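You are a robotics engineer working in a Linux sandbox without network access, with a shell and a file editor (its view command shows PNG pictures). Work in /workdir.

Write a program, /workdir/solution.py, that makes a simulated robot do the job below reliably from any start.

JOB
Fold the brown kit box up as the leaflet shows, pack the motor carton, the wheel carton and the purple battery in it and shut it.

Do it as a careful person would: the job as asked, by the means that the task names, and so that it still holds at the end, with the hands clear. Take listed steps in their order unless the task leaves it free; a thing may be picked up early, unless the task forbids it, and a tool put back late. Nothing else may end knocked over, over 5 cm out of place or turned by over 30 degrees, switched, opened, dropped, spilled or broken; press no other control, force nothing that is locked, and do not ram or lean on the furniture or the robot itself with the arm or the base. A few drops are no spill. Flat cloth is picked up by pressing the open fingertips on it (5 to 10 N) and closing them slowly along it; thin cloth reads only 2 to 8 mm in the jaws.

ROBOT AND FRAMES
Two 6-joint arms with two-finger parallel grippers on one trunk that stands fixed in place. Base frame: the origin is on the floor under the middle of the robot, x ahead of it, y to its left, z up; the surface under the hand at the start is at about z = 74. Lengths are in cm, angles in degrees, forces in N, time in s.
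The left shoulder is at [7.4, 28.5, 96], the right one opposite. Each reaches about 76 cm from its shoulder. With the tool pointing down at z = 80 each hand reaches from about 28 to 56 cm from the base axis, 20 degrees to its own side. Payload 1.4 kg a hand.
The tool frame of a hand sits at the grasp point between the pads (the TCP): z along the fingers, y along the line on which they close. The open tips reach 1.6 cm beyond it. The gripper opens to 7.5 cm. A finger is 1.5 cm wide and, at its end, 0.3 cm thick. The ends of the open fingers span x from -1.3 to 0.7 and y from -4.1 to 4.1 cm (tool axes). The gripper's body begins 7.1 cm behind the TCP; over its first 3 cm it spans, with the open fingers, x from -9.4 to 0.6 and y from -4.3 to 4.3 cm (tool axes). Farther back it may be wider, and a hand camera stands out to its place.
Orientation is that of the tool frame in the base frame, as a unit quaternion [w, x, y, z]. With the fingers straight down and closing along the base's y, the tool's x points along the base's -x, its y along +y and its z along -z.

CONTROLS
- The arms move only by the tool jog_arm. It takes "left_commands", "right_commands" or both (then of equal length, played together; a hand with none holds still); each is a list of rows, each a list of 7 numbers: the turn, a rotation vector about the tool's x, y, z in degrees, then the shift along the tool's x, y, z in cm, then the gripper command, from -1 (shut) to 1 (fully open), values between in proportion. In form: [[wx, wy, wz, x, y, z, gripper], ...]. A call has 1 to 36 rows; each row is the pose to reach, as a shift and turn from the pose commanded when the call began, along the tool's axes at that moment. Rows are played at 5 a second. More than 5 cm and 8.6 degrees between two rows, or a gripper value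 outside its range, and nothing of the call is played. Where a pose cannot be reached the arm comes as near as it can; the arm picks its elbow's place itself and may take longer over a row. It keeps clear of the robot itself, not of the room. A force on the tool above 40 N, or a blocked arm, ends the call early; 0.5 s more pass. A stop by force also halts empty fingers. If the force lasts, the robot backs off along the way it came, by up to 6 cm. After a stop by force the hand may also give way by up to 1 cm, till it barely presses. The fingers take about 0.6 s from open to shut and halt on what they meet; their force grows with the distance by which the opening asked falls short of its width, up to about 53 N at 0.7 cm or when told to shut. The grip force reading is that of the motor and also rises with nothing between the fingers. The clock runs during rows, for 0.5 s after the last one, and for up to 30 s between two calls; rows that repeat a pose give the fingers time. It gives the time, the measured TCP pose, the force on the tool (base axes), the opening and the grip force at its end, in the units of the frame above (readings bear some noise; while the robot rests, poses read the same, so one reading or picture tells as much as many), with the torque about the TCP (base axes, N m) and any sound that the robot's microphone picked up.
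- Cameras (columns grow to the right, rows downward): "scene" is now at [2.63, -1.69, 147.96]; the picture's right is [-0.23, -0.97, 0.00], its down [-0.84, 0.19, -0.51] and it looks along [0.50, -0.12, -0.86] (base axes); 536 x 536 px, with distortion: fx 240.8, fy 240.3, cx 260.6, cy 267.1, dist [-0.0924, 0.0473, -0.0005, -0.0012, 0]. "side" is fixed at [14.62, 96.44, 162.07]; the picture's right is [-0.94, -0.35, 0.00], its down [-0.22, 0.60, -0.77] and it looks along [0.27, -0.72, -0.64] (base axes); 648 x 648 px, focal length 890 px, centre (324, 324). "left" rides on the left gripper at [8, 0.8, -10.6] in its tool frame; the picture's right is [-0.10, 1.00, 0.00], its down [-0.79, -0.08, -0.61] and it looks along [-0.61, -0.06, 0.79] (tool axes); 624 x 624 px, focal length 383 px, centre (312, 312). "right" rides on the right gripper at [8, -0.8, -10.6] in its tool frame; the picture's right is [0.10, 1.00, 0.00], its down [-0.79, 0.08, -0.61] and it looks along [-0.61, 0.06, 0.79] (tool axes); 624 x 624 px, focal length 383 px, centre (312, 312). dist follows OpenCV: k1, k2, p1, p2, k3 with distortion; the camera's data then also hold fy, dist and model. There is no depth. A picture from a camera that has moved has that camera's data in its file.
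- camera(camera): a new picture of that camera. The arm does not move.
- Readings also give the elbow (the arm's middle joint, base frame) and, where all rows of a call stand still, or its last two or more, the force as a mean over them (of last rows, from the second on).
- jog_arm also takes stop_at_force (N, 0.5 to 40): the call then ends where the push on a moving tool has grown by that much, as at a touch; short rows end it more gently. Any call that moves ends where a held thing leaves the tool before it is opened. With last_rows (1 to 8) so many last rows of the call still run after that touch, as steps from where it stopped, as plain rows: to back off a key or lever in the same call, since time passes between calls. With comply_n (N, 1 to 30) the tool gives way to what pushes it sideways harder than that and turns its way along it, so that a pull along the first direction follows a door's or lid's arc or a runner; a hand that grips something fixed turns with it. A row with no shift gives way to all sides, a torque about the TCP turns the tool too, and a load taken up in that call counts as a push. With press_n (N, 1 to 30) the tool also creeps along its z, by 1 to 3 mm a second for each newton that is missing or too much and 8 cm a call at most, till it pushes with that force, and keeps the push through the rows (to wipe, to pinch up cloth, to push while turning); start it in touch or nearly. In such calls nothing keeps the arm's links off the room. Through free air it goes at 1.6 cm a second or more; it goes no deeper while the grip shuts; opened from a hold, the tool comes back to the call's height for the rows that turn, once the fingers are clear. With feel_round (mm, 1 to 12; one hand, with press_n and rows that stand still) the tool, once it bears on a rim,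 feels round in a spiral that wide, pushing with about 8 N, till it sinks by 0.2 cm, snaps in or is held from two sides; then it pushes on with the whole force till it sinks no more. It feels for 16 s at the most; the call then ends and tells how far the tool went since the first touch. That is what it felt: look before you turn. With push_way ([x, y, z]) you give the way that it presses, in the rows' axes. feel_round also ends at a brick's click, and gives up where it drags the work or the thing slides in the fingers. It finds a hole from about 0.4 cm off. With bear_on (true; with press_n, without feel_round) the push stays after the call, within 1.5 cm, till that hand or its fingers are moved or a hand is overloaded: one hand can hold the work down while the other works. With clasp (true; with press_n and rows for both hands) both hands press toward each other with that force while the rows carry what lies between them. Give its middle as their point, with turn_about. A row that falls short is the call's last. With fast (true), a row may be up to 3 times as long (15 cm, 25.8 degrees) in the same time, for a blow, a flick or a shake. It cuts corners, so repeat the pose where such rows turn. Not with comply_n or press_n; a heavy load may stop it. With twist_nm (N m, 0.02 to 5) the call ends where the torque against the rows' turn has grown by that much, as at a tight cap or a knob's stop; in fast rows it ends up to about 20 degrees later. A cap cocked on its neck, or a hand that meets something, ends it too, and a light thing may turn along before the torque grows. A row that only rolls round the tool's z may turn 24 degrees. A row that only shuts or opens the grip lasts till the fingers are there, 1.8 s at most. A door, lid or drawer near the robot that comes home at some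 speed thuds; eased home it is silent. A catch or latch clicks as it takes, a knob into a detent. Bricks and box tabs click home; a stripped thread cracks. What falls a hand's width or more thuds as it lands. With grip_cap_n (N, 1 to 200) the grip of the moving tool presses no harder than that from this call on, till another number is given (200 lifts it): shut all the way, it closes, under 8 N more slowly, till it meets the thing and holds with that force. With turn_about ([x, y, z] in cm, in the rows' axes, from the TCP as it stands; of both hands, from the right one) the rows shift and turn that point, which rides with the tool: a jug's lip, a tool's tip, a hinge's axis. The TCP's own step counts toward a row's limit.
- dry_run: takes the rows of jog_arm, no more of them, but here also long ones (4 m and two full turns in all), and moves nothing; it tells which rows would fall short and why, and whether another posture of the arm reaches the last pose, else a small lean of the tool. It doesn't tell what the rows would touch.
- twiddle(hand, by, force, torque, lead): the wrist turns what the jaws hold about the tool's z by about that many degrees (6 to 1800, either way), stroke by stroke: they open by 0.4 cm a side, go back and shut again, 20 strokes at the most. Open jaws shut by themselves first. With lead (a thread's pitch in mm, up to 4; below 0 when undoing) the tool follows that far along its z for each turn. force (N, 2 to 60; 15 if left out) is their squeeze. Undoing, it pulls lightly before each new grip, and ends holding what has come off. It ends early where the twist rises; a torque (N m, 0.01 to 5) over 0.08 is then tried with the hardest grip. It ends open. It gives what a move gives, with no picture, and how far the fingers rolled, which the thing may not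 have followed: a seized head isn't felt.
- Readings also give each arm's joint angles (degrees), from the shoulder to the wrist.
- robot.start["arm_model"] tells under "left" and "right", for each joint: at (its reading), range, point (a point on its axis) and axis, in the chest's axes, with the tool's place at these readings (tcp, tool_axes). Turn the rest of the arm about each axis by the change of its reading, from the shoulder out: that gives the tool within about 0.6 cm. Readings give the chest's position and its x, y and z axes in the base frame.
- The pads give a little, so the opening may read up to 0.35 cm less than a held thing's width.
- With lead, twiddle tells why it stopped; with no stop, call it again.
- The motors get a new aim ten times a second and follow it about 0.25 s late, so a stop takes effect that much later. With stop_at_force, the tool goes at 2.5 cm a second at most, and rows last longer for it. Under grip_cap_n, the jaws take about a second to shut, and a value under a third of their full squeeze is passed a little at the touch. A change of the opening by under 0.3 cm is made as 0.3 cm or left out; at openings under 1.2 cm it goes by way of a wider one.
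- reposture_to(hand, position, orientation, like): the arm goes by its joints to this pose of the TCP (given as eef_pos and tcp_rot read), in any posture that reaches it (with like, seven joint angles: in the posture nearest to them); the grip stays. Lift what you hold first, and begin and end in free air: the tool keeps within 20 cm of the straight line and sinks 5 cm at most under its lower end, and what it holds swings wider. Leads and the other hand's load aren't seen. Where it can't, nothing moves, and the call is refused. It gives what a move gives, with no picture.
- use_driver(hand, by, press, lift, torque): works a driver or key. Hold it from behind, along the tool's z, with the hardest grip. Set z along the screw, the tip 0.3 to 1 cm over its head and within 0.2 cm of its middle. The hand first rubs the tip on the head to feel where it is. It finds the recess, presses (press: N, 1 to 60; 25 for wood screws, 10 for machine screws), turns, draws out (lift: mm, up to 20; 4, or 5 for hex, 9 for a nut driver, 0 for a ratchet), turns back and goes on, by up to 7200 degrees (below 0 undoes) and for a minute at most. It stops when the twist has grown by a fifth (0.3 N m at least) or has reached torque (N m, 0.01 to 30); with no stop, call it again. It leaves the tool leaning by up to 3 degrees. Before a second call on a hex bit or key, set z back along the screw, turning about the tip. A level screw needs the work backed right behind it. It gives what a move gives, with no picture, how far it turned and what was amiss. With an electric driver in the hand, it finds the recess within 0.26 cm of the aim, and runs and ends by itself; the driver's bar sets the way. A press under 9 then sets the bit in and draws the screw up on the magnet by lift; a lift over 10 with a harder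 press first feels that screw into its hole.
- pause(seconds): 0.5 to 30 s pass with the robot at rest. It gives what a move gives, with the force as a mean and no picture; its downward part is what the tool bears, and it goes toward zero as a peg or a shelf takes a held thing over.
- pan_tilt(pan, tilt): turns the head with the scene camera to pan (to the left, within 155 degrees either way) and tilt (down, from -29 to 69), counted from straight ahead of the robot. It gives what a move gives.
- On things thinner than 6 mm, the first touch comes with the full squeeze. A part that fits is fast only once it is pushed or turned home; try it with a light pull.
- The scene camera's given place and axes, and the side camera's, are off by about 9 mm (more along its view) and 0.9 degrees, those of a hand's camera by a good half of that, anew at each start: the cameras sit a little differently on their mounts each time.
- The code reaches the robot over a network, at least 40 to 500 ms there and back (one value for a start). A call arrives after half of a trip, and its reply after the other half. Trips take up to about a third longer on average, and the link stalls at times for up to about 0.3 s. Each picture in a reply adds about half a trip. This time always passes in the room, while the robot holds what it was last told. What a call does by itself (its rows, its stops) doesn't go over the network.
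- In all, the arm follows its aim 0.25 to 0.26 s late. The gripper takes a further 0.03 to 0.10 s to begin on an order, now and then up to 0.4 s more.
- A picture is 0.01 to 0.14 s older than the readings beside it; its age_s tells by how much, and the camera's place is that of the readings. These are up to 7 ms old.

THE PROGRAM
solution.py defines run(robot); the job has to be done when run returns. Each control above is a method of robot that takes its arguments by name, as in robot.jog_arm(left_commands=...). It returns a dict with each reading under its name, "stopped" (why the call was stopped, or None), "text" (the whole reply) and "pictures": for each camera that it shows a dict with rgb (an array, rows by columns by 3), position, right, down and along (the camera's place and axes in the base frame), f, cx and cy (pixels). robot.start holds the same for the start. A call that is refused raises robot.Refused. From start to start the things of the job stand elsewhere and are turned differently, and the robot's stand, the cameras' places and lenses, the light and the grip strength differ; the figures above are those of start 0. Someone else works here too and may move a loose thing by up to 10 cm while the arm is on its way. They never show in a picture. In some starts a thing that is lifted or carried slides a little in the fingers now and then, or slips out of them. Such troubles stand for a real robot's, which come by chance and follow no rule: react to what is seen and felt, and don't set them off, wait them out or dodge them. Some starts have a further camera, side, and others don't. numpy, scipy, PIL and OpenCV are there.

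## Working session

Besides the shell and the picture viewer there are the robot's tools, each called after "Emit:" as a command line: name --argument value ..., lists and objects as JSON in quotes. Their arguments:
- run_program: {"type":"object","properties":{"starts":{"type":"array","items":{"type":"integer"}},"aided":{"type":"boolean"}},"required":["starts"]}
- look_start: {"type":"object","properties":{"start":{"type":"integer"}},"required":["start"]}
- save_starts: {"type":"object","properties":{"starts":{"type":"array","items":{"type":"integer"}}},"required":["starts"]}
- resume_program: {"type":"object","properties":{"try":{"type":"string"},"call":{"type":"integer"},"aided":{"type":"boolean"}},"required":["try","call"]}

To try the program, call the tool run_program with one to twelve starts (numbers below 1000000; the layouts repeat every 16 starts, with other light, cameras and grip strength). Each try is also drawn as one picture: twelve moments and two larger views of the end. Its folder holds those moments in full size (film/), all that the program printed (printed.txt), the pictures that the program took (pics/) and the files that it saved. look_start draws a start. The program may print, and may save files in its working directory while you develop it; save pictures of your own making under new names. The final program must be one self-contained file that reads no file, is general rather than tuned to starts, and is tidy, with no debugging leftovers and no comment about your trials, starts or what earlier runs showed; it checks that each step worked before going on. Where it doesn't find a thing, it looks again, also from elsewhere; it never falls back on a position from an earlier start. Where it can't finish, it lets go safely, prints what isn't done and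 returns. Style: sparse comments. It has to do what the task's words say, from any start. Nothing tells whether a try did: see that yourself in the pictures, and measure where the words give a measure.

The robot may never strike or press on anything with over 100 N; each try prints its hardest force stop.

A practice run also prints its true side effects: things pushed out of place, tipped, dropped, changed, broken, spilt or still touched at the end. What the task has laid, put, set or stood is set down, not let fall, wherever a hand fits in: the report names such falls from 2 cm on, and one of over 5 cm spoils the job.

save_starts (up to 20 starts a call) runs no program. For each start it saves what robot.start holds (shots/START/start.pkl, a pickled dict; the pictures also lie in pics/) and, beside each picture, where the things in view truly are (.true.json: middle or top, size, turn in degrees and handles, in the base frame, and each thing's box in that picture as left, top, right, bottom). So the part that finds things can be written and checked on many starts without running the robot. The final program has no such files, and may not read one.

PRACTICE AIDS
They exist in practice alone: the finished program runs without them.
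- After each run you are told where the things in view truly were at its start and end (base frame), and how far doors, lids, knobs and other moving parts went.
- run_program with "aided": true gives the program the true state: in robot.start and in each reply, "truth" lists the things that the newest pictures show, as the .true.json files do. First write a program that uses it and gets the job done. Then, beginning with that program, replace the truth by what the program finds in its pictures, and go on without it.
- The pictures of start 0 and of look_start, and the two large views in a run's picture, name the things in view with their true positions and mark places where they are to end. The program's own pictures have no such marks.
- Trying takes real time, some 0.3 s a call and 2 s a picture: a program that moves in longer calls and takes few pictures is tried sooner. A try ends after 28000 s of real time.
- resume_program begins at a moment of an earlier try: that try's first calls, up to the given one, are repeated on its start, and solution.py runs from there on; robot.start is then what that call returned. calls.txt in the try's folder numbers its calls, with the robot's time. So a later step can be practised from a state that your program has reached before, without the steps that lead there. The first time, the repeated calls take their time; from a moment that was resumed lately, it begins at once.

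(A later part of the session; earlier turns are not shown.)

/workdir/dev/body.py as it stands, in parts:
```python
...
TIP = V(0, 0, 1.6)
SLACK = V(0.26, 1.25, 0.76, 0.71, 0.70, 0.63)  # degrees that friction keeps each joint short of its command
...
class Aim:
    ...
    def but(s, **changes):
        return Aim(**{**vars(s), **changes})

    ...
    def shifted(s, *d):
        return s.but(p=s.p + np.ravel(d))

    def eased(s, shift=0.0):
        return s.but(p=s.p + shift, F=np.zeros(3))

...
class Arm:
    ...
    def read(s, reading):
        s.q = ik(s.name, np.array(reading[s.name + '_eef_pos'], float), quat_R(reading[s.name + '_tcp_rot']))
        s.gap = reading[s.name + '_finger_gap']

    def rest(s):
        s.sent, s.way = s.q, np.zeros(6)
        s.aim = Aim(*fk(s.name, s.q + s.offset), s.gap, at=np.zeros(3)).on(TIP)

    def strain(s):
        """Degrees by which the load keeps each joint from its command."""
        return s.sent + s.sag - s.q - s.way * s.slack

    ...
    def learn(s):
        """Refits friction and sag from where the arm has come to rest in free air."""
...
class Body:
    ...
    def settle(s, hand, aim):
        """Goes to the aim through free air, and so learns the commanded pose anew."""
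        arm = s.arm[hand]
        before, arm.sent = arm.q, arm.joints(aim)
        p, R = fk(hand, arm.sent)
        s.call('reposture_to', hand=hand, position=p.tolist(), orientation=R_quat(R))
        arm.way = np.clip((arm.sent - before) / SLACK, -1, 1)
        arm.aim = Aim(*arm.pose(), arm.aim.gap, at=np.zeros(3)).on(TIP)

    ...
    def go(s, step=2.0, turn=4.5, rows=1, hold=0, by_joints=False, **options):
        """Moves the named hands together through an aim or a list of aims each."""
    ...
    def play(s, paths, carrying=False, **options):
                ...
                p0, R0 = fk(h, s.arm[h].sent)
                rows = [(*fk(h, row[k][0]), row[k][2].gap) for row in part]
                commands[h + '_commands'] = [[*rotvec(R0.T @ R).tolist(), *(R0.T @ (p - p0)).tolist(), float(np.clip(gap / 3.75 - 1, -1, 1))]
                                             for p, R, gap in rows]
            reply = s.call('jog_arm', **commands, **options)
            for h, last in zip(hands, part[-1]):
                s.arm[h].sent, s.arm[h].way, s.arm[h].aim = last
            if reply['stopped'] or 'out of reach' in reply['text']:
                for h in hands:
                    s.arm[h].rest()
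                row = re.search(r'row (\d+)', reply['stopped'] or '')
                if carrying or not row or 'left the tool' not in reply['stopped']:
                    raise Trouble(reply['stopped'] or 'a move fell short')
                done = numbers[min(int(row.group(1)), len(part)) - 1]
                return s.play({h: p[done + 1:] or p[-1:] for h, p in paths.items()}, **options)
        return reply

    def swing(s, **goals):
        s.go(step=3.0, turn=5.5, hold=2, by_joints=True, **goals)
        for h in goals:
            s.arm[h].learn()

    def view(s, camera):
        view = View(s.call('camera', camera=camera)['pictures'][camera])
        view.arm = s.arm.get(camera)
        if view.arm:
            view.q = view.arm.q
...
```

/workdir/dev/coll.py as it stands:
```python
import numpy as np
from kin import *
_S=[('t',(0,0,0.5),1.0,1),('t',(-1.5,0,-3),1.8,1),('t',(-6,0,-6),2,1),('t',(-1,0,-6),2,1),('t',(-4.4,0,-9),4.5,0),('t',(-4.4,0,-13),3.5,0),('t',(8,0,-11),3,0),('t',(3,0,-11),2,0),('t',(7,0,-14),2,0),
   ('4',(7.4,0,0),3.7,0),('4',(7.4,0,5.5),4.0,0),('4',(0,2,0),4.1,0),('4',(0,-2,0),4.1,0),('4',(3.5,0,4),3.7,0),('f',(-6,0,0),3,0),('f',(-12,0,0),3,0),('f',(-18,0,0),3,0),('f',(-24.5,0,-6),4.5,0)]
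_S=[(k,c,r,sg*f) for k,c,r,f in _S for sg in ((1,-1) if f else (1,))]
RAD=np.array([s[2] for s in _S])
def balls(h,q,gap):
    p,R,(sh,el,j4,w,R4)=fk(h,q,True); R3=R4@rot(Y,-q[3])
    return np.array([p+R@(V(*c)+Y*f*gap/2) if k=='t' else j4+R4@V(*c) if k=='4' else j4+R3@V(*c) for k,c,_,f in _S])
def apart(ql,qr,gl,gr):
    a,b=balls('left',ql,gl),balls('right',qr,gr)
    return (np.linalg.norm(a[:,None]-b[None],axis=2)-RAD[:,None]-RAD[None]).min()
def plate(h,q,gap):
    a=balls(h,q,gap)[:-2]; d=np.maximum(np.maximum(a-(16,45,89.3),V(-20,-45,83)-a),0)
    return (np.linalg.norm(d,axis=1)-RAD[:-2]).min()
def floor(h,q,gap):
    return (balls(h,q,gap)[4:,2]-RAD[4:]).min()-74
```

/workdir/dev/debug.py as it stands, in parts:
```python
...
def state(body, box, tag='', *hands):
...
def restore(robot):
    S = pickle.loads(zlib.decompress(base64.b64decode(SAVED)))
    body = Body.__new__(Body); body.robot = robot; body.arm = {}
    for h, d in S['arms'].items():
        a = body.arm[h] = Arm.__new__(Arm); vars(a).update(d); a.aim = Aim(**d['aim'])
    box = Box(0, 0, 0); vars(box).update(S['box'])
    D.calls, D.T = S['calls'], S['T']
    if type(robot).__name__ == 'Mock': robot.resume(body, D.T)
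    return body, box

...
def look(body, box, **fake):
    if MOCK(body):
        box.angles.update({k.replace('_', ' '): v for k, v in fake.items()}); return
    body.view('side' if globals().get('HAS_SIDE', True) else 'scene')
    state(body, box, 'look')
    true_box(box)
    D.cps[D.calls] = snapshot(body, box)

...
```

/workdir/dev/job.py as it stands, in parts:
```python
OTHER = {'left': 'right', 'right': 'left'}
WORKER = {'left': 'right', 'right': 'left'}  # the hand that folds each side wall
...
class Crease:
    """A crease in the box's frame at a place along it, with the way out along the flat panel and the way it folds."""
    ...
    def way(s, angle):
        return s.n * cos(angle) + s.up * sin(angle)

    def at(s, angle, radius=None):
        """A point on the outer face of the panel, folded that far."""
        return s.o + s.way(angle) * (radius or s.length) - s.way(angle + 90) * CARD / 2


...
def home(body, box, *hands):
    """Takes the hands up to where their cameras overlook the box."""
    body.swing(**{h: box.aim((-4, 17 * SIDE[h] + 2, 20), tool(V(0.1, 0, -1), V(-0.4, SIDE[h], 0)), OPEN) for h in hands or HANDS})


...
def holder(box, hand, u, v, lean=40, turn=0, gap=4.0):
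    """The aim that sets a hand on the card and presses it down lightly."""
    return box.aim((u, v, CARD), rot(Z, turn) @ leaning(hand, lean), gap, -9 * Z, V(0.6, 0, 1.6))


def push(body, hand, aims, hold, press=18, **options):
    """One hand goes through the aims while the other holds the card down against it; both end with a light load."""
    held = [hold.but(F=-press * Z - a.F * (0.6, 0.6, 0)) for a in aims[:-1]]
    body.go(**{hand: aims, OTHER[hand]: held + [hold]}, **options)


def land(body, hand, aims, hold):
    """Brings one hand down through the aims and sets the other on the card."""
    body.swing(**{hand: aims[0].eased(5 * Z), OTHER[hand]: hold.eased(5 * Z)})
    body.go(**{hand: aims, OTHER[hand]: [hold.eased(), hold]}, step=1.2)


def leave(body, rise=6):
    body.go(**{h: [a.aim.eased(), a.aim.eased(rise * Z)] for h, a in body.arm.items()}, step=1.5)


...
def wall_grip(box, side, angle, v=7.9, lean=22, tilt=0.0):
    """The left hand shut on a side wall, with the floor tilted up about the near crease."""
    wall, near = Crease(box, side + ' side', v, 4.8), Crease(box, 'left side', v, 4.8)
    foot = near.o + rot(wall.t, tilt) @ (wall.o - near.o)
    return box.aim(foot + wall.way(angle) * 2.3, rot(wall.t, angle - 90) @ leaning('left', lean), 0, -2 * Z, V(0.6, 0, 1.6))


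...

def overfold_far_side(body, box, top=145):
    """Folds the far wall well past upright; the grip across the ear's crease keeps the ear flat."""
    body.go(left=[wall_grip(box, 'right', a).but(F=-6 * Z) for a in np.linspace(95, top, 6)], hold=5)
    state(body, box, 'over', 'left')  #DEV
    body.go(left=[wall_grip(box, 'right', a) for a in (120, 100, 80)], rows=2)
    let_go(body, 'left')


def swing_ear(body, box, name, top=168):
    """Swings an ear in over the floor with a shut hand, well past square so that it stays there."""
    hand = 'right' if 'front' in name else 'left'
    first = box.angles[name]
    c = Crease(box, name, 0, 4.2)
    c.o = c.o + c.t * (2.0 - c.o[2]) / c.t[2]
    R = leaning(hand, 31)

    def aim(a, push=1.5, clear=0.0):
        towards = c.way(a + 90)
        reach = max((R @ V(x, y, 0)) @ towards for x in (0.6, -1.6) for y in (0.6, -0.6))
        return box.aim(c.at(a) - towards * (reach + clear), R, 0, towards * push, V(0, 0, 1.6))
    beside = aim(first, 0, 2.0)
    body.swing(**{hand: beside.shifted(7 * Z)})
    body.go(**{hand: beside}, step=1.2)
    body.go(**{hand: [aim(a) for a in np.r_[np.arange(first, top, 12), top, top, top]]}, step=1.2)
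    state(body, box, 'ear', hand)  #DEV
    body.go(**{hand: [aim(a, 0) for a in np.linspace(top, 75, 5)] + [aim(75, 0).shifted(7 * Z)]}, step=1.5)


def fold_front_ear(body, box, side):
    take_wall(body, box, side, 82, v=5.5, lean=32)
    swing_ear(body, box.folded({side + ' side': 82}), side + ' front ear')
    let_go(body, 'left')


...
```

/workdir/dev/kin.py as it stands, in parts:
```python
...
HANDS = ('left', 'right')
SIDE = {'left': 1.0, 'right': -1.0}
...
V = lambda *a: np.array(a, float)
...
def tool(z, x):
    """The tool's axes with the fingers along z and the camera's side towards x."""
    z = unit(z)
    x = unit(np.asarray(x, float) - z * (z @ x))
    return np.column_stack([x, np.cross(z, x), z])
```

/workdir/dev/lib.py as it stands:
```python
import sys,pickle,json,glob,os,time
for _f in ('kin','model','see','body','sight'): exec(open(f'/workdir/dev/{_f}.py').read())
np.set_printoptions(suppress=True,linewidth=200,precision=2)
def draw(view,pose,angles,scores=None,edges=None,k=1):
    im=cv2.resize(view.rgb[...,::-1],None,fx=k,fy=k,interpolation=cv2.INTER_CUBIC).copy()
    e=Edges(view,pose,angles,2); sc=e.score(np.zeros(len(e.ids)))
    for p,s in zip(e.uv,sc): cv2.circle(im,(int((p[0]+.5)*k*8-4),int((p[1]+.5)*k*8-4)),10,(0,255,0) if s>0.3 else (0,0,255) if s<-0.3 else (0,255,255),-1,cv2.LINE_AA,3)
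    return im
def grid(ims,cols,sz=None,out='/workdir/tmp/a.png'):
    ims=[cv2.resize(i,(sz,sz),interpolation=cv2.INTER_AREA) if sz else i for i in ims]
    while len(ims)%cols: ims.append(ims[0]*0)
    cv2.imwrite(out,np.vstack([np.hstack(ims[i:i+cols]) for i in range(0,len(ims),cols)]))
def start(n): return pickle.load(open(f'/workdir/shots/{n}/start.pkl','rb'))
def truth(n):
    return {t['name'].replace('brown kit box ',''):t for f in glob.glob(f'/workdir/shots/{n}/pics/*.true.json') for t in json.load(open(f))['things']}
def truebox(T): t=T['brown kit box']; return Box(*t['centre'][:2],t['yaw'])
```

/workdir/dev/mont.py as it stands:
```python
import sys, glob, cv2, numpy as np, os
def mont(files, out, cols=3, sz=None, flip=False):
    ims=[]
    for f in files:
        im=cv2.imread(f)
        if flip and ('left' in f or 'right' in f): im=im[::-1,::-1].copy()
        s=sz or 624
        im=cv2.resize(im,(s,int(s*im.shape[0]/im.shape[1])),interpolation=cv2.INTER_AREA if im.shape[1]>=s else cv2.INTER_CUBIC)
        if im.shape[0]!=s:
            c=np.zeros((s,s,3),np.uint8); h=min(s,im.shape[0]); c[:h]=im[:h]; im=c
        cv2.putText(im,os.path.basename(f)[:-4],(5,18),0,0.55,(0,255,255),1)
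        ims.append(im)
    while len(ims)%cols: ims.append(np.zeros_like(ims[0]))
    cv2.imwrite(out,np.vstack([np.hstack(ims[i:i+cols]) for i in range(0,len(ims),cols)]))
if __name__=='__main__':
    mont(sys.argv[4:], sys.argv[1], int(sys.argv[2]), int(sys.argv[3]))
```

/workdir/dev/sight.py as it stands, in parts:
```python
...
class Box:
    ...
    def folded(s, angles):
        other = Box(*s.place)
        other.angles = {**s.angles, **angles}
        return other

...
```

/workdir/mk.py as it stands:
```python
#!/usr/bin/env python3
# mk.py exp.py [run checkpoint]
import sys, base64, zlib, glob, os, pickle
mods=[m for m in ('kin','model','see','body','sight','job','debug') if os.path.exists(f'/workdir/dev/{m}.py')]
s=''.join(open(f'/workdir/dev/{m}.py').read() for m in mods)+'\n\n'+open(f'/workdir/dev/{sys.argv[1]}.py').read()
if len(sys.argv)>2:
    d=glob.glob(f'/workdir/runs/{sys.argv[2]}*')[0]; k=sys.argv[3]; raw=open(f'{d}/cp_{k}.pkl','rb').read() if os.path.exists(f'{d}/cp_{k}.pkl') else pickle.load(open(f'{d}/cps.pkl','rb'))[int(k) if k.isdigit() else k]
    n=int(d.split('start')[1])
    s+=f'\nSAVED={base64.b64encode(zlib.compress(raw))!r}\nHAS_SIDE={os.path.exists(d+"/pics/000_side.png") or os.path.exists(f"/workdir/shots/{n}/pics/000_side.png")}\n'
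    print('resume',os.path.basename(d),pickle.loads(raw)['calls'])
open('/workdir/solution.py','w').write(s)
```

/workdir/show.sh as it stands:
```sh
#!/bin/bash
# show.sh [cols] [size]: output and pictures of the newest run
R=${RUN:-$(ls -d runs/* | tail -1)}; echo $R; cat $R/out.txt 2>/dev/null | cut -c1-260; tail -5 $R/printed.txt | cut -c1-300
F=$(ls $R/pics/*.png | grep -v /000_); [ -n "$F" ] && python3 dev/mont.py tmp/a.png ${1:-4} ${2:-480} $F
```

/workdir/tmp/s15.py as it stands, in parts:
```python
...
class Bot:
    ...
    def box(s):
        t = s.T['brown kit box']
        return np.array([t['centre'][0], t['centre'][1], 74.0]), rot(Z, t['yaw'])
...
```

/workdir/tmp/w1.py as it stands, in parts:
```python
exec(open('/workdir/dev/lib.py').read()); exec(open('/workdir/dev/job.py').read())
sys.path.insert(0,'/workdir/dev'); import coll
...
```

```bash
cd /workdir && ls runs/091_start11 runs/091_start11/pics runs/091_start11/film; cat runs/091_start11/out.txt | cut -c1-250; ls tmp | head -80; cat start0/pics/000_scene.json | head -50
```

```text
runs/091_start11:
calls.txt
cps.pkl
film
film.png
log.pkl
out.txt
pics
printed.txt
solution.py

runs/091_start11/film:
00_691s.png
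01_691s.png
02_691s.png
03_727s.png
04_727s.png
05_727s.png
06_727s.png
07_727s.png
08_727s.png
09_733s.png
10_733s.png
11_733s.png

runs/091_start11/pics:
294_side.json
294_side.png
304_side.json
304_side.png
310_side.json
310_side.png
313_side.json
313_side.png
[240 706s] roll: box 0.1 -0.0 0.1 y0 t0 | WT 45 IW 12 FW 90 RFE 91 LFE 90 LS 92 RS 89 LBE -28 RBE -29 | r 0.7,-5.5,7.0 e 0.7,0.6,0.6 F -0,2,-5 g 5.2/0
[241 708s] roll: box 0.1 -0.0 0.1 y0 t0 | WT 67 IW 12 FW 90 RFE 91 LFE 90 LS 92 RS 89 LBE -28 RBE -29 | r 0.7,-5.3,5.7 e 0.7,0.4,-0.1 F -1,1,-6 g 5.3/1
[242 710s] roll: box 0.1 -0.0 0.1 y0 t0 | WT 91 IW 11 FW 89 RFE 90 LFE 90 LS 92 RS 89 LBE -28 RBE -29 | r 0.8,-5.3,4.4 e 0.8,0.2,-0.5 F -1,0,-5 g 4.4/1
[243 713s] roll: box 0.1 -0.0 0.1 y0 t0 | WT 98 IW 13 FW 89 RFE 90 LFE 90 LS 92 RS 90 LBE -28 RBE -29 | r 0.7,-5.5,3.9 e 0.7,-0.0,-0.1 F -1,1,-6 g 4.0/1
[244 715s] roll: box 0.1 -0.0 0.1 y0 t0 | WT 98 IW 20 FW 90 RFE 90 LFE 90 LS 92 RS 90 LBE -28 RBE -29 | r 0.6,-5.5,3.5 e 0.6,0.1,0.2 F -1,2,-8 g 3.4/2
[245 718s] roll: box 0.1 -0.0 0.1 y0 t0 | WT 99 IW 30 FW 90 RFE 90 LFE 90 LS 92 RS 90 LBE -28 RBE -29 | r 0.6,-5.6,3.0 e 0.6,-0.0,0.6 F -0,3,-8 g 3.1/3
[246 720s] roll: box 0.1 -0.0 0.1 y0 t0 | WT 99 IW 38 FW 90 RFE 90 LFE 90 LS 92 RS 90 LBE -28 RBE -29 | r 0.5,-5.6,2.4 e 0.5,-0.0,1.1 F -0,3,-9 g 3.1/2
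[247 720s] peek: box 0.1 -0.0 0.1 y0 t0 | WT 99 IW 38 FW 90 RFE 90 LFE 90 LS 92 RS 90 LBE -28 RBE -29
   !! 248 stopped in row 4 (right hand): the held thing left the tool; the commanded pose is now the measured one
[249 723s] low: box 0.1 -0.0 0.1 y0 t0 | IW 58 FW 90 WT 98 RFE 90 LFE 90 LS 92 RS 90 LBE -28 RBE -29 | r 0.4,-7.4,0.7 e 0.4,-0.0,0.2 F -1,1,-7 g 2.7/5
[250 725s] shut: box 0.1 -0.0 0.1 y0 t0 | FW 90 IW 108 WT 72 RFE 90 LFE 90 LS 92 RS 90 LBE -28 RBE -29 | r 0.5,-8.3,0.7 e 0.5,0.0,0.2 F -1,0,-4 g 0.8/52
   !! 251 heard: click, click
[251 727s] seat: box 0.1 -0.0 0.1 y0 t0 | FW 90 IW 99 WT 82 RFE 90 LFE 90 LS 92 RS 90 LBE -28 RBE -29 | r 0.5,-8.2,0.3 e 0.5,0.1,-0.2 F -1,-0,-12 g 0.9/5
[252 727s] peek: box 0.1 -0.0 0.1 y0 t0 | FW 90 IW 99 WT 82 RFE 90 LFE 90 LS 92 RS 90 LBE -28 RBE -29
[255 733s] look: box 0.1 -0.0 0.1 y0 t0 | RS 90 WT 82 IW 98 FW 90 LS 92 RFE 90 RBE -29 LFE 90 LBE -28
a.png
all_scene.png
all_side.png
b.png
b1.py
blk.py
blk2.py
blk3.py
c1.py
c2.py
c3.py
c4.py
col.pkl
cp_cal.pkl
cps.pkl
crop.py
f1.pkl
f1.py
f2.py
g1.pkl
g1.py
g2.py
g3.py
g4.py
g5.py
h1.py
h2.py
h3.py
j1.py
log.pkl
o.py
out.txt
s1.py
s15.py
s2.py
s3.py
t1.py
t2.py
top.py
trace.pkl
w1.py
z1.py
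{"position": [2.63, -1.69, 147.96], "right": [-0.2267, -0.974, 0.0], "down": [-0.8357, 0.1946, -0.5135], "along": [0.5001, -0.1164, -0.8581], "f": 240.8, "cx": 260.6, "cy": 267.1, "fy": 240.3, "dist": [-0.0924, 0.0473, -0.0005, -0.0012, 0], "model": "radial", "age_s": 0.04}
```

View /workdir/start0/pics/000_side.png

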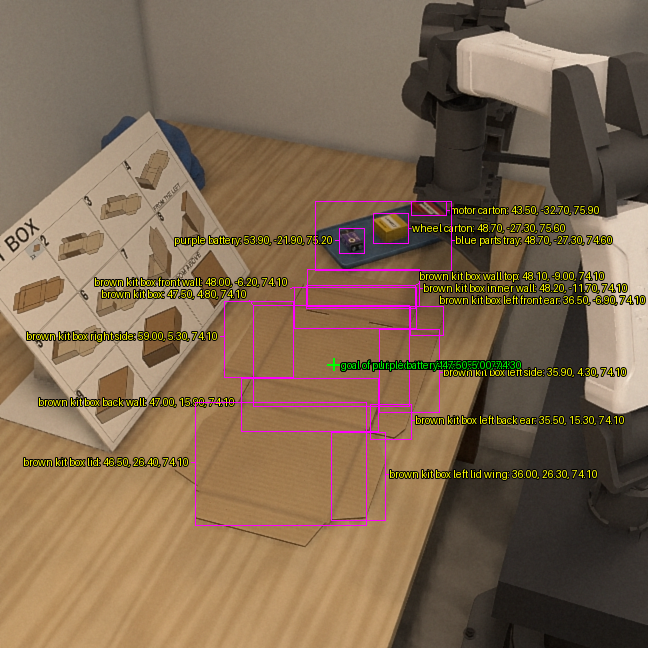

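View /workdir/runs/091_start11/pics/313_side.png

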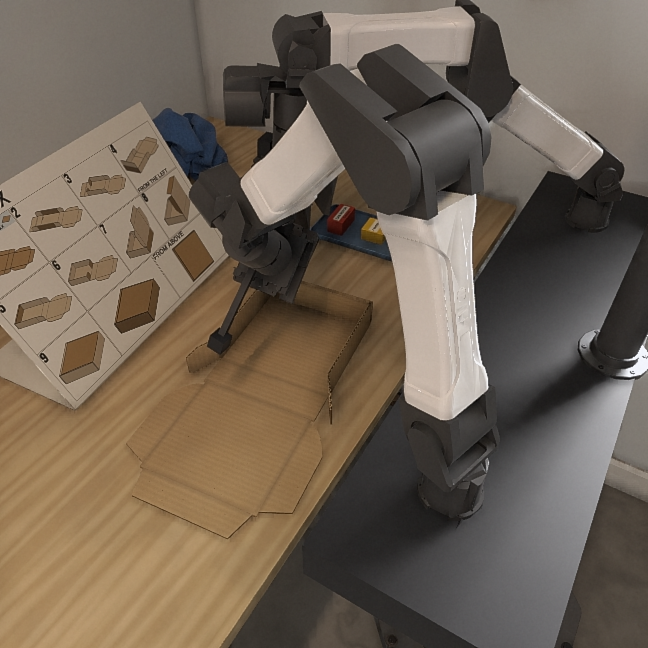

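```bash
cd /workdir && python3 - <<'E'
s=open('dev/job.py').read()
i=s.index('def overfold_far_side'); j=s.index('def swing_ear')
s=s[:i]+'''def press_side(body, box, side, top=170, most=18):
    """Presses a side wall far over, so that it springs back to upright."""
    hand = WORKER[side]
    s = SIDE[hand]
    c = Crease(box, side + ' side', 2 * s, 4.8)
    R = tool(V(0.14 if s > 0 else 0.3, -s * 0.3, -1), s * Y)

    def aim(a, force=0.0):
        return box.aim(c.at(a, 3.2) - 0.5 * c.way(a + 90), R, 0, c.way(180 - max(90 - a, -75)) * force, TIP)
    hold = holder(box, OTHER[hand], -4 * s, -6 * s, 38, 0)
    first = box.angles[side + ' side']
    beside = aim(first).shifted(1.5 * box.R @ c.n)
    land(body, hand, [beside.shifted(2 * Z), beside], hold)
    over = [aim(a, np.interp(a, (70, 90, 130, 170), (1, 2, 8, most))) for a in np.r_[np.arange(first, top, 10), top, top, top, top]]
    push(body, hand, over + [aim(top - 10)], hold, step=0.7)
    body.go(**{hand: [aim(a) for a in (130, 110, 90)]})
    leave(body)


'''+s[j:]
s=s.replace('''    swing_ear(body, box.folded({side + ' side': 82}), side + ' front ear')
''','''    swing_ear(body, box.folded({side + ' side': 82}), side + ' front ear')
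    body.go(left=wall_grip(box, side, 94, v=5.5, lean=32), hold=2)
''')
s+='''

def box_grip(box):
    return box.aim((0, -8.3, 1.2), tool(V(0.04, 0, -1), -X), 0, -3 * Z, V(-0.2, 0, 1.6))


def take_box(body, box):
    """The right hand shuts on the doubled front wall, to hold the box and to move it."""
    grip = box_grip(box)
    body.swing(right=grip.eased(7 * Z).but(gap=4))
    body.go(right=grip.eased().but(gap=4), step=1.2)
    body.go(right=grip, hold=4)
    state(body, box, 'taken', 'right')  #DEV
'''
open('dev/job.py','w').write(s)
E
cat > dev/e44.py <<'E'
def exp(body, box):
    home(body, box)
    take_box(body, box); look(body, box)
    for side in HANDS:
        swing_ear(body, box, side + ' back ear'); home(body, box, 'left'); look(body, box)
E
./mk.py e44 091 255 && python3 dev/mock.py 11
```

```text
resume 091_start11 255
mock ok 42
```

Emit:
resume_program --try "091_start11" --call 255 --aided true

```text
start 11: the program ran to its end; ended at 768 s after 15 calls; force stops 0; side effects: kit box front is still touched; kit box inner is still touched; picture: runs/092_start11/film.png
truly, at the start (base frame, cm): brown kit box middle [38.7, 5.2, 74.1], turned 9.0 degrees; motor carton middle [48.6, -21.8, 75.9], turned -85.0 degrees; brown kit box inside top [38.7, 5.4, 74.3], turned 9.0 degrees; wheel carton middle [41.2, -22.2, 75.6], turned -85.0 degrees; purple battery middle [33.7, -22.6, 75.2], turned -90.0 degrees; blue parts tray middle [41.2, -22.2, 74.6], turned -87.0 degrees; brown kit box inner wall middle [41.3, -11.1, 74.1], turned to 0.0 degrees (shut 90.0, open 0.0); brown kit box left side middle [27.3, 3.4, 74.1], turned to 0.0 degrees (shut 90.0, open 0.0); brown kit box left front ear middle [29.0, -7.7, 74.1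], turned to -0.0 degrees (shut 90.0, open 0.0); brown kit box wall top middle [40.9, -8.4, 74.1], turned to -0.0 degrees (shut 90.0, open 0.0); brown kit box front wall middle [40.4, -5.7, 74.1], turned to -0.0 degrees (shut 90.0, open 0.0); brown kit box left back ear middle [25.6, 14.3, 74.1], turned to 0.0 degrees (shut 90.0, open 0.0); brown kit box back wall middle [37.0, 16.2, 74.1], turned to -0.0 degrees (shut 90.0, open 0.0); brown kit box right front ear middle [51.9, -4.1, 74.1], turned to -0.0 degrees (shut 90.0, open 0.0); brown kit box left lid wing middle [24.9, 25.3, 74.1], turned to 0.0 degrees (shut 90.0, open 0.0); brown kit box right side middle [50.1, 7.0, 74.1], turned to 0.0 degrees (shut 90.0, open 0.0)
truly, at the end (base frame, cm): brown kit box middle [38.8, 10.1, 74.2], turned 6.0 degrees; motor carton middle [48.6, -21.8, 75.9], turned -85.0 degrees; brown kit box inside top [38.7, 10.3, 74.3], turned 6.0 degrees; purple battery middle [33.7, -22.6, 75.2], turned -90.0 degrees; brown kit box inner wall middle [39.7, 2.1, 76.7], turned to 98.3 degrees (shut 90.0, open 0.0); brown kit box front wall middle [39.7, 1.5, 76.6], turned to 89.7 degrees (shut 90.0, open 0.0); brown kit box wall top middle [39.7, 1.8, 79.0], turned to 82.3 degrees (shut 90.0, open 0.0); brown kit box right back ear middle [44.2, 19.6, 76.6], turned to 78.4 degrees (shut 90.0, open 0.0); brown kit box left front ear middle [33.6, 1.1, 76.5], turned to 89.6 degrees (shut 90.0, open 0.0); brown kit box right front ear middle [45.9, 2.5, 76.5], turned to 89.6 degrees (shut 90.0, open 0.0); brown kit box right side middle [47.8, 11.1, 76.6], turned to 90.2 degrees (shut 90.0, open 0.0); brown kit box left side middle [29.7, 9.1, 76.6], turned to 91.5 degrees (shut 90.0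, open 0.0); brown kit box back wall middle [37.5, 21.1, 74.2], turned to -0.4 degrees (shut 90.0, open 0.0); brown kit box left back ear middle [30.0, 19.8, 76.6], turned to 32.2 degrees (shut 90.0, open 0.0); brown kit box right lid wing middle [46.8, 33.1, 74.2], turned to 0.3 degrees (shut 90.0, open 0.0); brown kit box lid middle [36.3, 31.6, 74.2], turned to -0.0 degrees (shut 90.0, open 0.0)
truly, parts that move: brown kit box inner wall turns from 90 (shut) to 0 (open) degrees: 0 at the start, 0 to 108 on the way, 98.3 at the end; brown kit box left side turns from 90 (shut) to 0 (open) degrees: 0 at the start, 0 to 91.7 on the way, 91.5 at the end; brown kit box left front ear turns from 90 (shut) to 0 (open) degrees: -0 at the start, -0 to 90.1 on the way, 89.6 at the end; brown kit box wall top turns from 90 (shut) to 0 (open) degrees: -0 at the start, -0 to 98.7 on the way, 82.3 at the end; brown kit box front wall turns from 90 (shut) to 0 (open) degrees: -0 at the start, -0 to 90.5 on the way, 89.7 at the end; brown kit box left back ear turns from 90 (shut) to 0 (open) degrees: 0 at the start, -27.6 to 32.2 on the way, 32.2 at the end; brown kit box back wall turns from 90 (shut) to 0 (open) degrees: -0 at the start, -0.4 to 0.1 on the way, -0.4 at the end; brown kit box right front ear turns from 90 (shut) to 0 (open) degrees: -0 at the start, -0 to 90.6 on the way, 89.6 at the end
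```

```bash
cd /workdir && ./show.sh 3 560
```

```text
runs/092_start11
[259 744s] taken: box -0.1 0.3 0.2 y0 t0 | IW 98 FW 90 WT 82 LFE 90 RFE 90 LS 92 RS 90 LBE -28 RBE -29 | r -0.2,-8.2,1.1 e -0.2,0.1,-0.1 F 0,-0,-1 g 0.9/52
[260 744s] look: box -0.1 0.3 0.2 y0 t0 | IW 98 FW 90 WT 82 LFE 90 RFE 90 LS 92 RS 90 LBE -28 RBE -29
[263 754s] ear: box 0.2 0.1 0.2 y-1 t0 | IW 98 FW 90 WT 82 LS 92 LFE 90 RFE 90 LBE 32 RS 90 RBE -29 LLW 1 | l -6.2,2.9,4.0 e 1.0,-1.5,2.0 F 1,-7,-22 g 0.0/40
[266 759s] look: box 0.2 0.1 0.2 y-1 t0 | IW 98 FW 90 WT 82 LFE 90 RFE 90 LS 92 RS 90 LBE 32 RBE -29
   !! 269 left hand out of reach, approached as far as the arm can: row 17 (row 17: the arm would meet the other arm; short by 0.9 cm and 1.0 degrees)
FAILED a move fell short ['exp:1122', 'swing_ear:912', 'go:528']
[269 768s] at failure: box -0.0 -0.1 0.2 y0 t0 | IW 98 FW 90 WT 82 RBE 80 LFE 90 RFE 90 RS 90 LS 92 LBE 32 | l 8.1,3.9,5.4 e -0.0,-0.0,-0.0 F -0,1,3 g 0.0/36 | r -0.1,-8.5,1.1 e -0.1,0.1,-0.1 F -0,-0,-3 g 0.9/52
```

View /workdir/runs/092_start11/film.png

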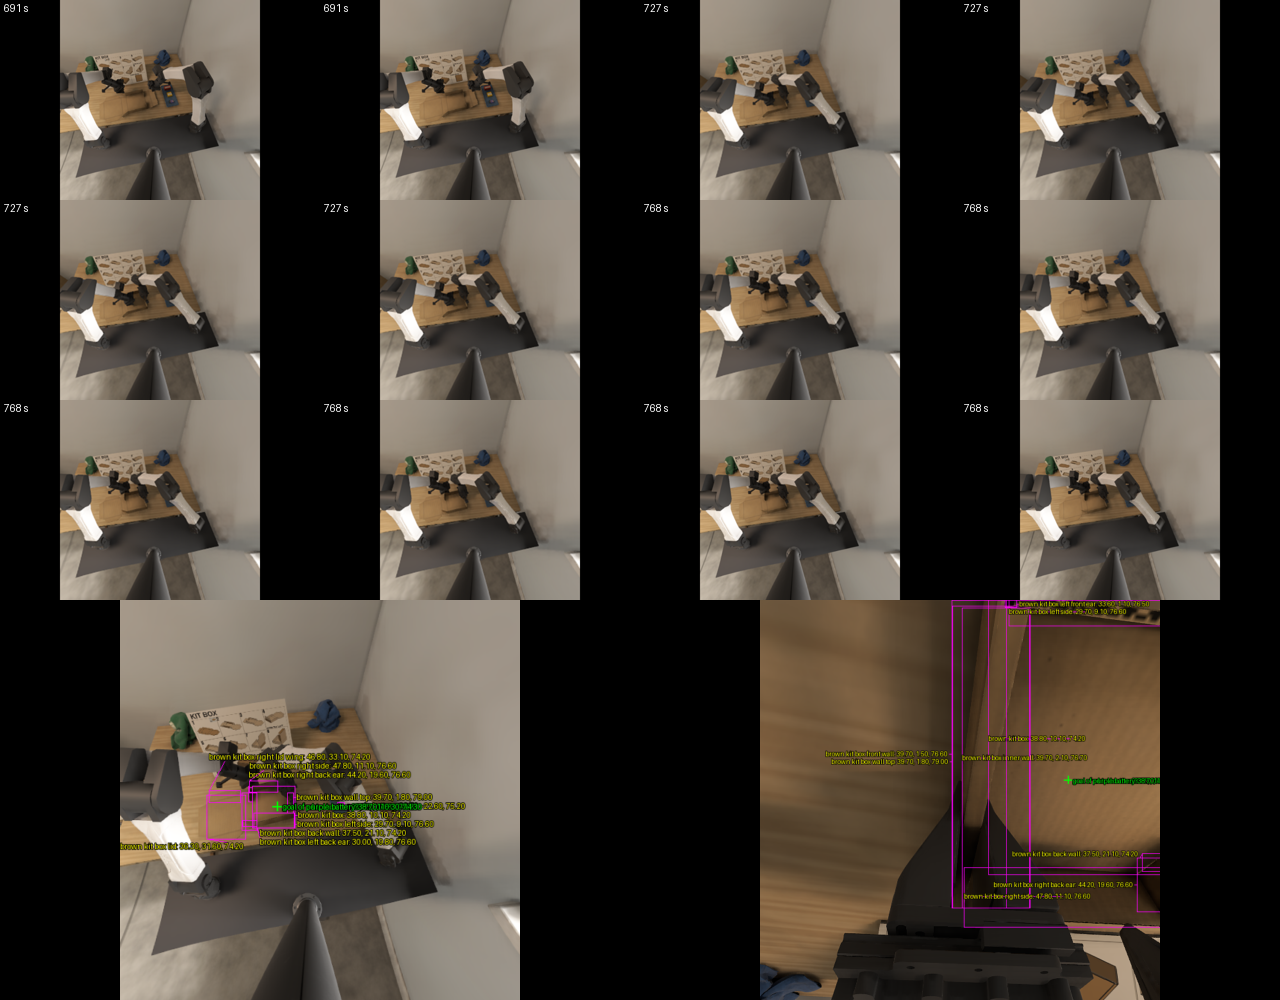

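```bash
cd /workdir && python3 dev/calls.py 092 256 270 | cut -c1-230; cat dev/calls.py
```

```text
256 jog_a l [ 0.1 21.  21.6] [-6.7 18.2 20.6] [ 0. -1. -3.] r [ -7.5 -14.2  19.5] [ -0.6 -16.9  20.2] [6. 5. 3.] 
257 jog_a l [ 0.2 21.1 21.7] [-6.7 18.3 20.6] [-1.  1. -3.] r [-0.8 -6.1  8.3] [ -0.8 -10.1   8.3] [-7. -4. -1.] 
258 jog_a l [ 0.2 21.1 21.7] [-6.7 18.3 20.6] [-1. -0. -3.] r [-1.  -6.2  1.2] [ -1.  -10.2   1.2] [-0. -0.  2.] 
259 jog_a l [ 0.2 21.1 21.7] [-6.7 18.3 20.6] [-1. -0. -3.] r [-1.  -7.8  0.9] [-1.  -8.7  0.9] [0. 1. 6.] 
261 jog_a l [-11.8  10.7  10. ] [-11.8  10.7  10. ] [4. 0. 0.] r [-1.  -7.8  0.9] [-1.  -8.7  0.9] [0. 2. 6.] 
262 jog_a l [-11.9   9.7   2.8] [-11.9   9.7   2.8] [1. 2. 3.] r [-1.  -7.8  0.9] [-1.  -8.7  0.9] [-1.  2.  6.] 
263 jog_a l [-6.5  3.9  3.4] [-6.5  3.9  3.4] [ 4. -1. -2.] r [-0.9 -7.7  1. ] [-0.9 -8.6  1. ] [1. 1. 6.] 
264 jog_a l [-3.4 10.5 10.4] [-3.4 10.5 10.4] [ 0. -2. -2.] r [-0.9 -7.7  1. ] [-0.9 -8.6  1. ] [0. 1. 6.] 
265 jog_a l [ 0.3 21.3 21.4] [-6.6 18.6 20.4] [-0.  0. -3.] r [-0.9 -7.7  1. ] [-0.9 -8.6  1. ] [-0.  1.  6.] 
267 jog_a l [15.8 10.  12.4] [15.8 10.  12.4] [-8.  0. -0.] r [-0.9 -7.7  1. ] [-0.9 -8.6  1. ] [ 0. -0.  7.] 
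268 jog_a l [16.3  9.4  5.4] [16.3  9.4  5.4] [1. 0. 2.] r [-0.9 -7.7  1. ] [-0.9 -8.6  1. ] [-0.  0.  6.] 
269 jog_a l [8.4 4.6 5.1] [8.4 4.6 5.1] [-4.  2. -0.] r [-0.9 -7.8  1. ] [-1.  -8.6  1. ] [-1.  0.  7.] 
# calls.py run first last : readings of a run in the box frame
import sys; exec(open('/workdir/dev/lib.py').read())
d=glob.glob(f'/workdir/runs/{sys.argv[1]}*')[0]
log,pics=pickle.load(open(d+'/log.pkl','rb')); cps=pickle.load(open(d+'/cps.pkl','rb'))
S=pickle.loads(cps[min((k for k in cps if isinstance(k,int)),key=lambda k:abs(k-int(sys.argv[2])))]); box=Box(*S['box']['place'])
for n,c,r in log:
    if int(sys.argv[2])<=n<=int(sys.argv[3]) and 'left_eef_pos' in r:
        out=[]
        for h in HANDS:
            a=S['arms'][h]; q=ik(h,np.array(r[h+'_eef_pos']),quat_R(r[h+'_tcp_rot'])); p,R=fk(h,q+a['offset']); g=r[h+'_finger_gap']
            out+=[h[0],box.local(p+R@V(.6,g/2,1.6)).round(1),box.local(p+R@V(.6,-g/2,1.6)).round(1),(np.array(r[h+'_force'])@box.R).round(0)]
        print(n,c[:5],*out,r['stopped'] or '')
```

View /workdir/tmp/a.png

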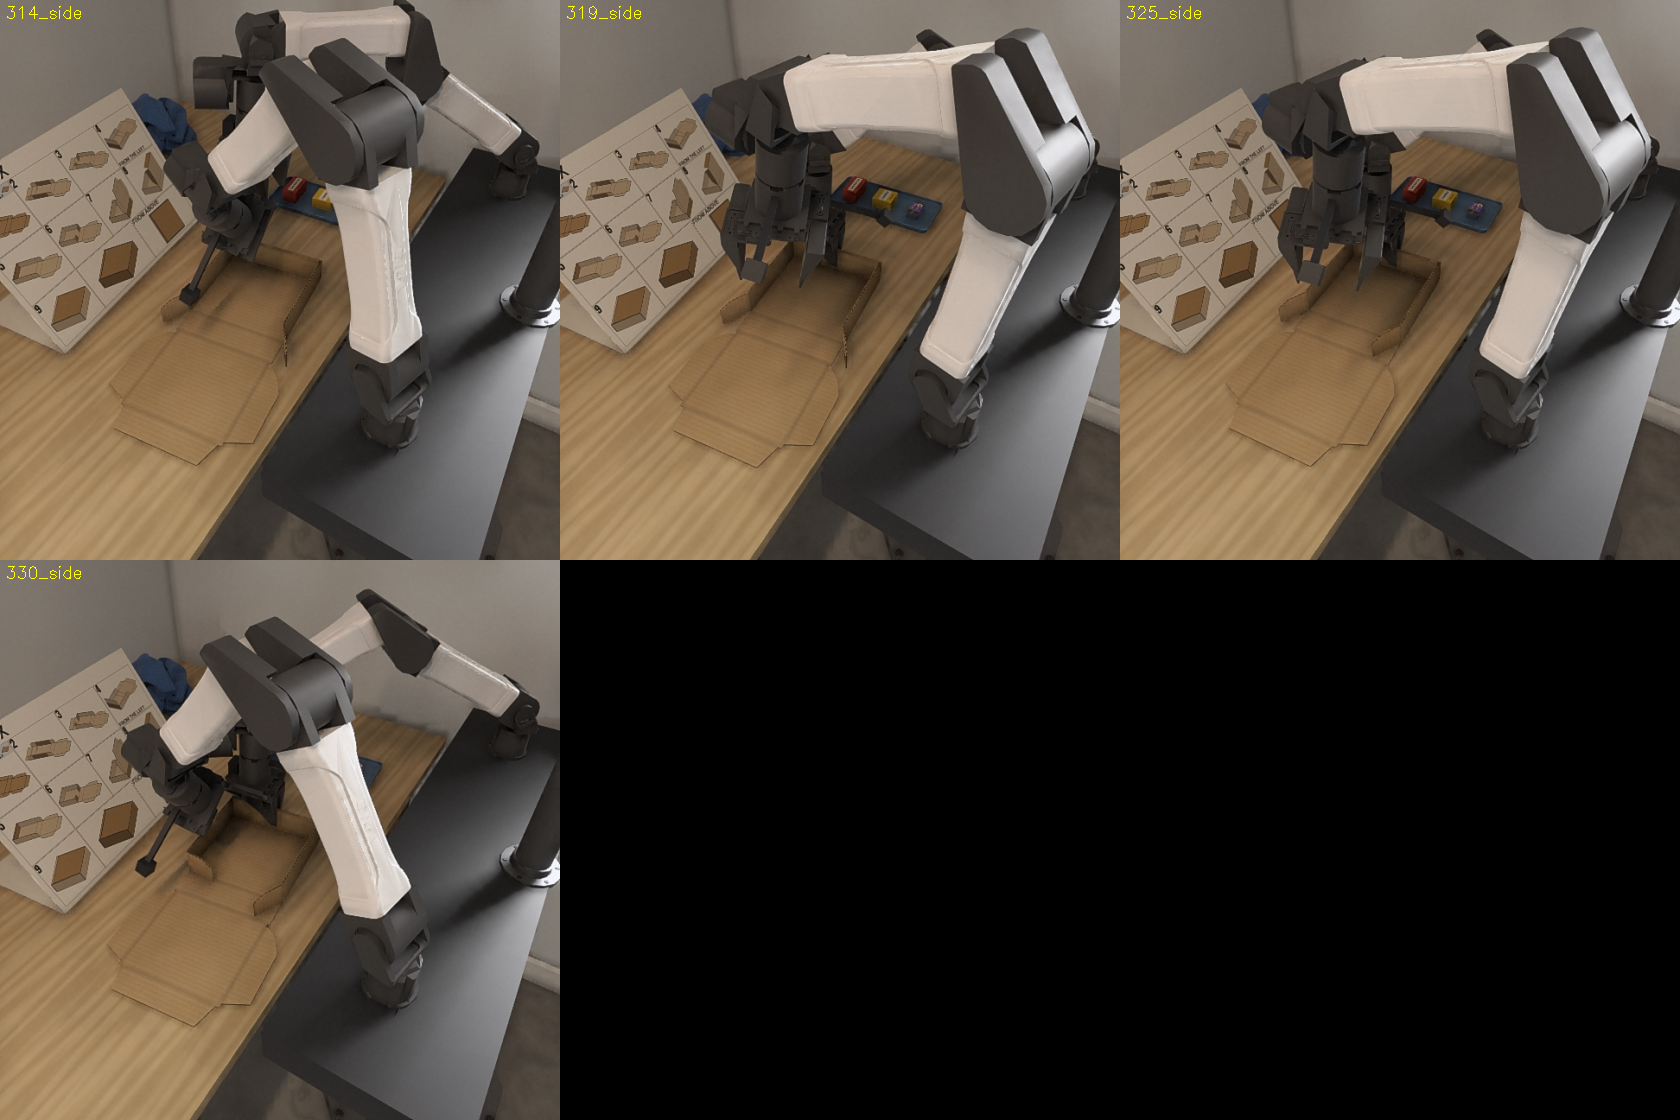

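```bash
cd /workdir && python3 - <<'E'
s=open('dev/body.py').read()
s=s.replace('''        s.sent, s.way = s.q, np.zeros(6)
        s.aim =''','''        s.sent, s.way, s.unsure = s.q, np.zeros(6), True
        s.aim =''')
s=s.replace('''        arm.way = np.clip((arm.sent - before) / SLACK, -1, 1)
''','''        arm.way, arm.unsure = np.clip((arm.sent - before) / SLACK, -1, 1), False
''')
s=s.replace('''                for h in hands:
                    s.arm[h].rest()
''','''                paths = {h: paths.get(h, [arm.aim] * len(paths[hands[0]])) for h, arm in s.arm.items()}
                for arm in s.arm.values():
                    arm.rest()
''')
s=s.replace('''        for h in goals:
            s.arm[h].learn()
''','''        for h in goals:
            arm = s.arm[h]
            if arm.unsure or abs(arm.strain()).max() > 2:
                s.settle(h, arm.aim)
            else:
                arm.learn()
''')
open('dev/body.py','w').write(s)
s=open('dev/debug.py').read()
s=s.replace("vars(a).update(d); a.aim","a.unsure = True; vars(a).update(d); a.aim")
open('dev/debug.py','w').write(s)
E
./mk.py e44 091 255 && python3 dev/mock.py 11
```

```text
resume 091_start11 255
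mock ok 42
```

Emit:
resume_program --try "091_start11" --call 255 --aided true

```text
start 11: the program ran to its end; ended at 776 s after 19 calls; force stops 0; side effects: kit box front is still touched; kit box inner is still touched; picture: runs/093_start11/film.png
truly, at the start (base frame, cm): brown kit box middle [38.7, 5.2, 74.1], turned 9.0 degrees; motor carton middle [48.6, -21.8, 75.9], turned -85.0 degrees; brown kit box inside top [38.7, 5.4, 74.3], turned 9.0 degrees; wheel carton middle [41.2, -22.2, 75.6], turned -85.0 degrees; purple battery middle [33.7, -22.6, 75.2], turned -90.0 degrees; blue parts tray middle [41.2, -22.2, 74.6], turned -87.0 degrees; brown kit box inner wall middle [41.3, -11.1, 74.1], turned to 0.0 degrees (shut 90.0, open 0.0); brown kit box left side middle [27.3, 3.4, 74.1], turned to 0.0 degrees (shut 90.0, open 0.0); brown kit box left front ear middle [29.0, -7.7, 74.1], turned to -0.0 degrees (shut 90.0, open 0.0); brown kit box wall top middle [40.9, -8.4, 74.1], turned to -0.0 degrees (shut 90.0, open 0.0); brown kit box front wall middle [40.4, -5.7, 74.1], turned to -0.0 degrees (shut 90.0, open 0.0); brown kit box left back ear middle [25.6, 14.3, 74.1], turned to 0.0 degrees (shut 90.0, open 0.0); brown kit box back wall middle [37.0, 16.2, 74.1], turned to -0.0 degrees (shut 90.0, open 0.0); brown kit box right front ear middle [51.9, -4.1, 74.1], turned to -0.0 degrees (shut 90.0, open 0.0); brown kit box left lid wing middle [24.9, 25.3, 74.1], turned to 0.0 degrees (shut 90.0, open 0.0); brown kit box right side middle [50.1, 7.0, 74.1], turned to 0.0 degrees (shut 90.0, open 0.0)
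truly, at the end (base frame, cm): brown kit box middle [38.6, 10.1, 74.2], turned 7.0 degrees; motor carton middle [48.6, -21.8, 75.9], turned -85.0 degrees; brown kit box inside top [38.6, 10.3, 74.3], turned 7.0 degrees; wheel carton middle [41.2, -22.2, 75.6], turned -85.0 degrees; purple battery middle [33.7, -22.6, 75.2], turned -90.0 degrees; brown kit box inner wall middle [39.6, 2.2, 76.7], turned to 98.2 degrees (shut 90.0, open 0.0); brown kit box front wall middle [39.7, 1.5, 76.6], turned to 89.6 degrees (shut 90.0, open 0.0); brown kit box wall top middle [39.6, 1.8, 79.0], turned to 82.4 degrees (shut 90.0, open 0.0); brown kit box right front ear middle [45.8, 2.6, 76.5], turned to 89.6 degrees (shut 90.0, open 0.0); brown kit box left front ear middle [33.5, 1.1, 76.5], turned to 89.6 degrees (shut 90.0, open 0.0); brown kit box right side middle [47.7, 11.2, 76.6], turned to 90.2 degrees (shut 90.0, open 0.0); brown kit box left side middle [29.6, 9.0, 76.6], turned to 91.4 degrees (shut 90.0, open 0.0); brown kit box right back ear middle [44.0, 19.1, 76.5], turned to 91.9 degrees (shut 90.0, open 0.0); brown kit box left back ear middle [31.3, 17.6, 76.5], turned to 89.7 degrees (shut 90.0, open 0.0); brown kit box back wall middle [37.3, 21.1, 74.2], turned to -0.0 degrees (shut 90.0, open 0.0); brown kit box lid middle [36.0, 31.6, 74.2], turned to 0.0 degrees (shut 90.0, open 0.0)
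truly, parts that move: brown kit box inner wall turns from 90 (shut) to 0 (open) degrees: 0 at the start, 0 to 98.2 on the way, 98.2 at the end; brown kit box left side turns from 90 (shut) to 0 (open) degrees: 0 at the start, 0 to 91.5 on the way, 91.4 at the end; brown kit box left front ear turns from 90 (shut) to 0 (open) degrees: -0 at the start, -0 to 89.6 on the way, 89.6 at the end; brown kit box wall top turns from 90 (shut) to 0 (open) degrees: -0 at the start, -0 to 82.4 on the way, 82.4 at the end; brown kit box front wall turns from 90 (shut) to 0 (open) degrees: -0 at the start, -0 to 89.6 on the way, 89.6 at the end; brown kit box left back ear turns from 90 (shut) to 0 (open) degrees: 0 at the start, -27.6 to 169.6 on the way, 89.7 at the end; brown kit box back wall turns from 90 (shut) to 0 (open) degrees: -0 at the start, -0 to -0 on the way, -0 at the end; brown kit box right front ear turns from 90 (shut) to 0 (open) degrees: -0 at the start, -0 to 89.6 on the way, 89.6 at the end
```

```bash
cd /workdir && ./show.sh 3 560
```

```text
runs/093_start11
[261 746s] taken: box -0.1 0.3 0.1 y0 t0 | IW 98 FW 90 WT 82 RFE 90 LFE 90 RS 90 LS 92 LBE -28 RBE -29 | r -0.1,-8.1,1.3 e -0.1,0.2,0.1 F -0,-0,-2 g 0.9/53
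[262 746s] look: box -0.1 0.3 0.1 y0 t0 | IW 98 FW 90 WT 82 RFE 90 LFE 90 RS 90 LS 92 LBE -28 RBE -29
[265 755s] ear: box 0.0 0.0 0.1 y0 t0 | IW 98 FW 90 LBE 170 WT 82 LS 92 RFE 90 LFE 90 RS 90 LLW 1 | l -8.1,4.6,1.8 e -0.9,0.2,-0.1 F -0,-1,-1 g 0.0/41
[268 761s] look: box 0.0 0.0 0.1 y0 t0 | IW 98 FW 90 WT 82 RFE 90 LFE 90 RS 90 LS 92 LBE 90 RBE -29
[271 770s] ear: box 0.0 0.0 0.1 y0 t0 | IW 98 FW 90 RBE 172 WT 82 RS 90 RFE 90 LFE 90 LS 92 LBE 90 | l 7.6,4.8,2.3 e 0.4,0.3,0.3 F 2,-2,-3 g 0.0/36
[274 776s] look: box 0.0 0.0 0.2 y0 t0 | IW 98 FW 90 WT 82 RFE 90 LFE 90 RS 90 LS 91 RBE 92 LBE 90
```

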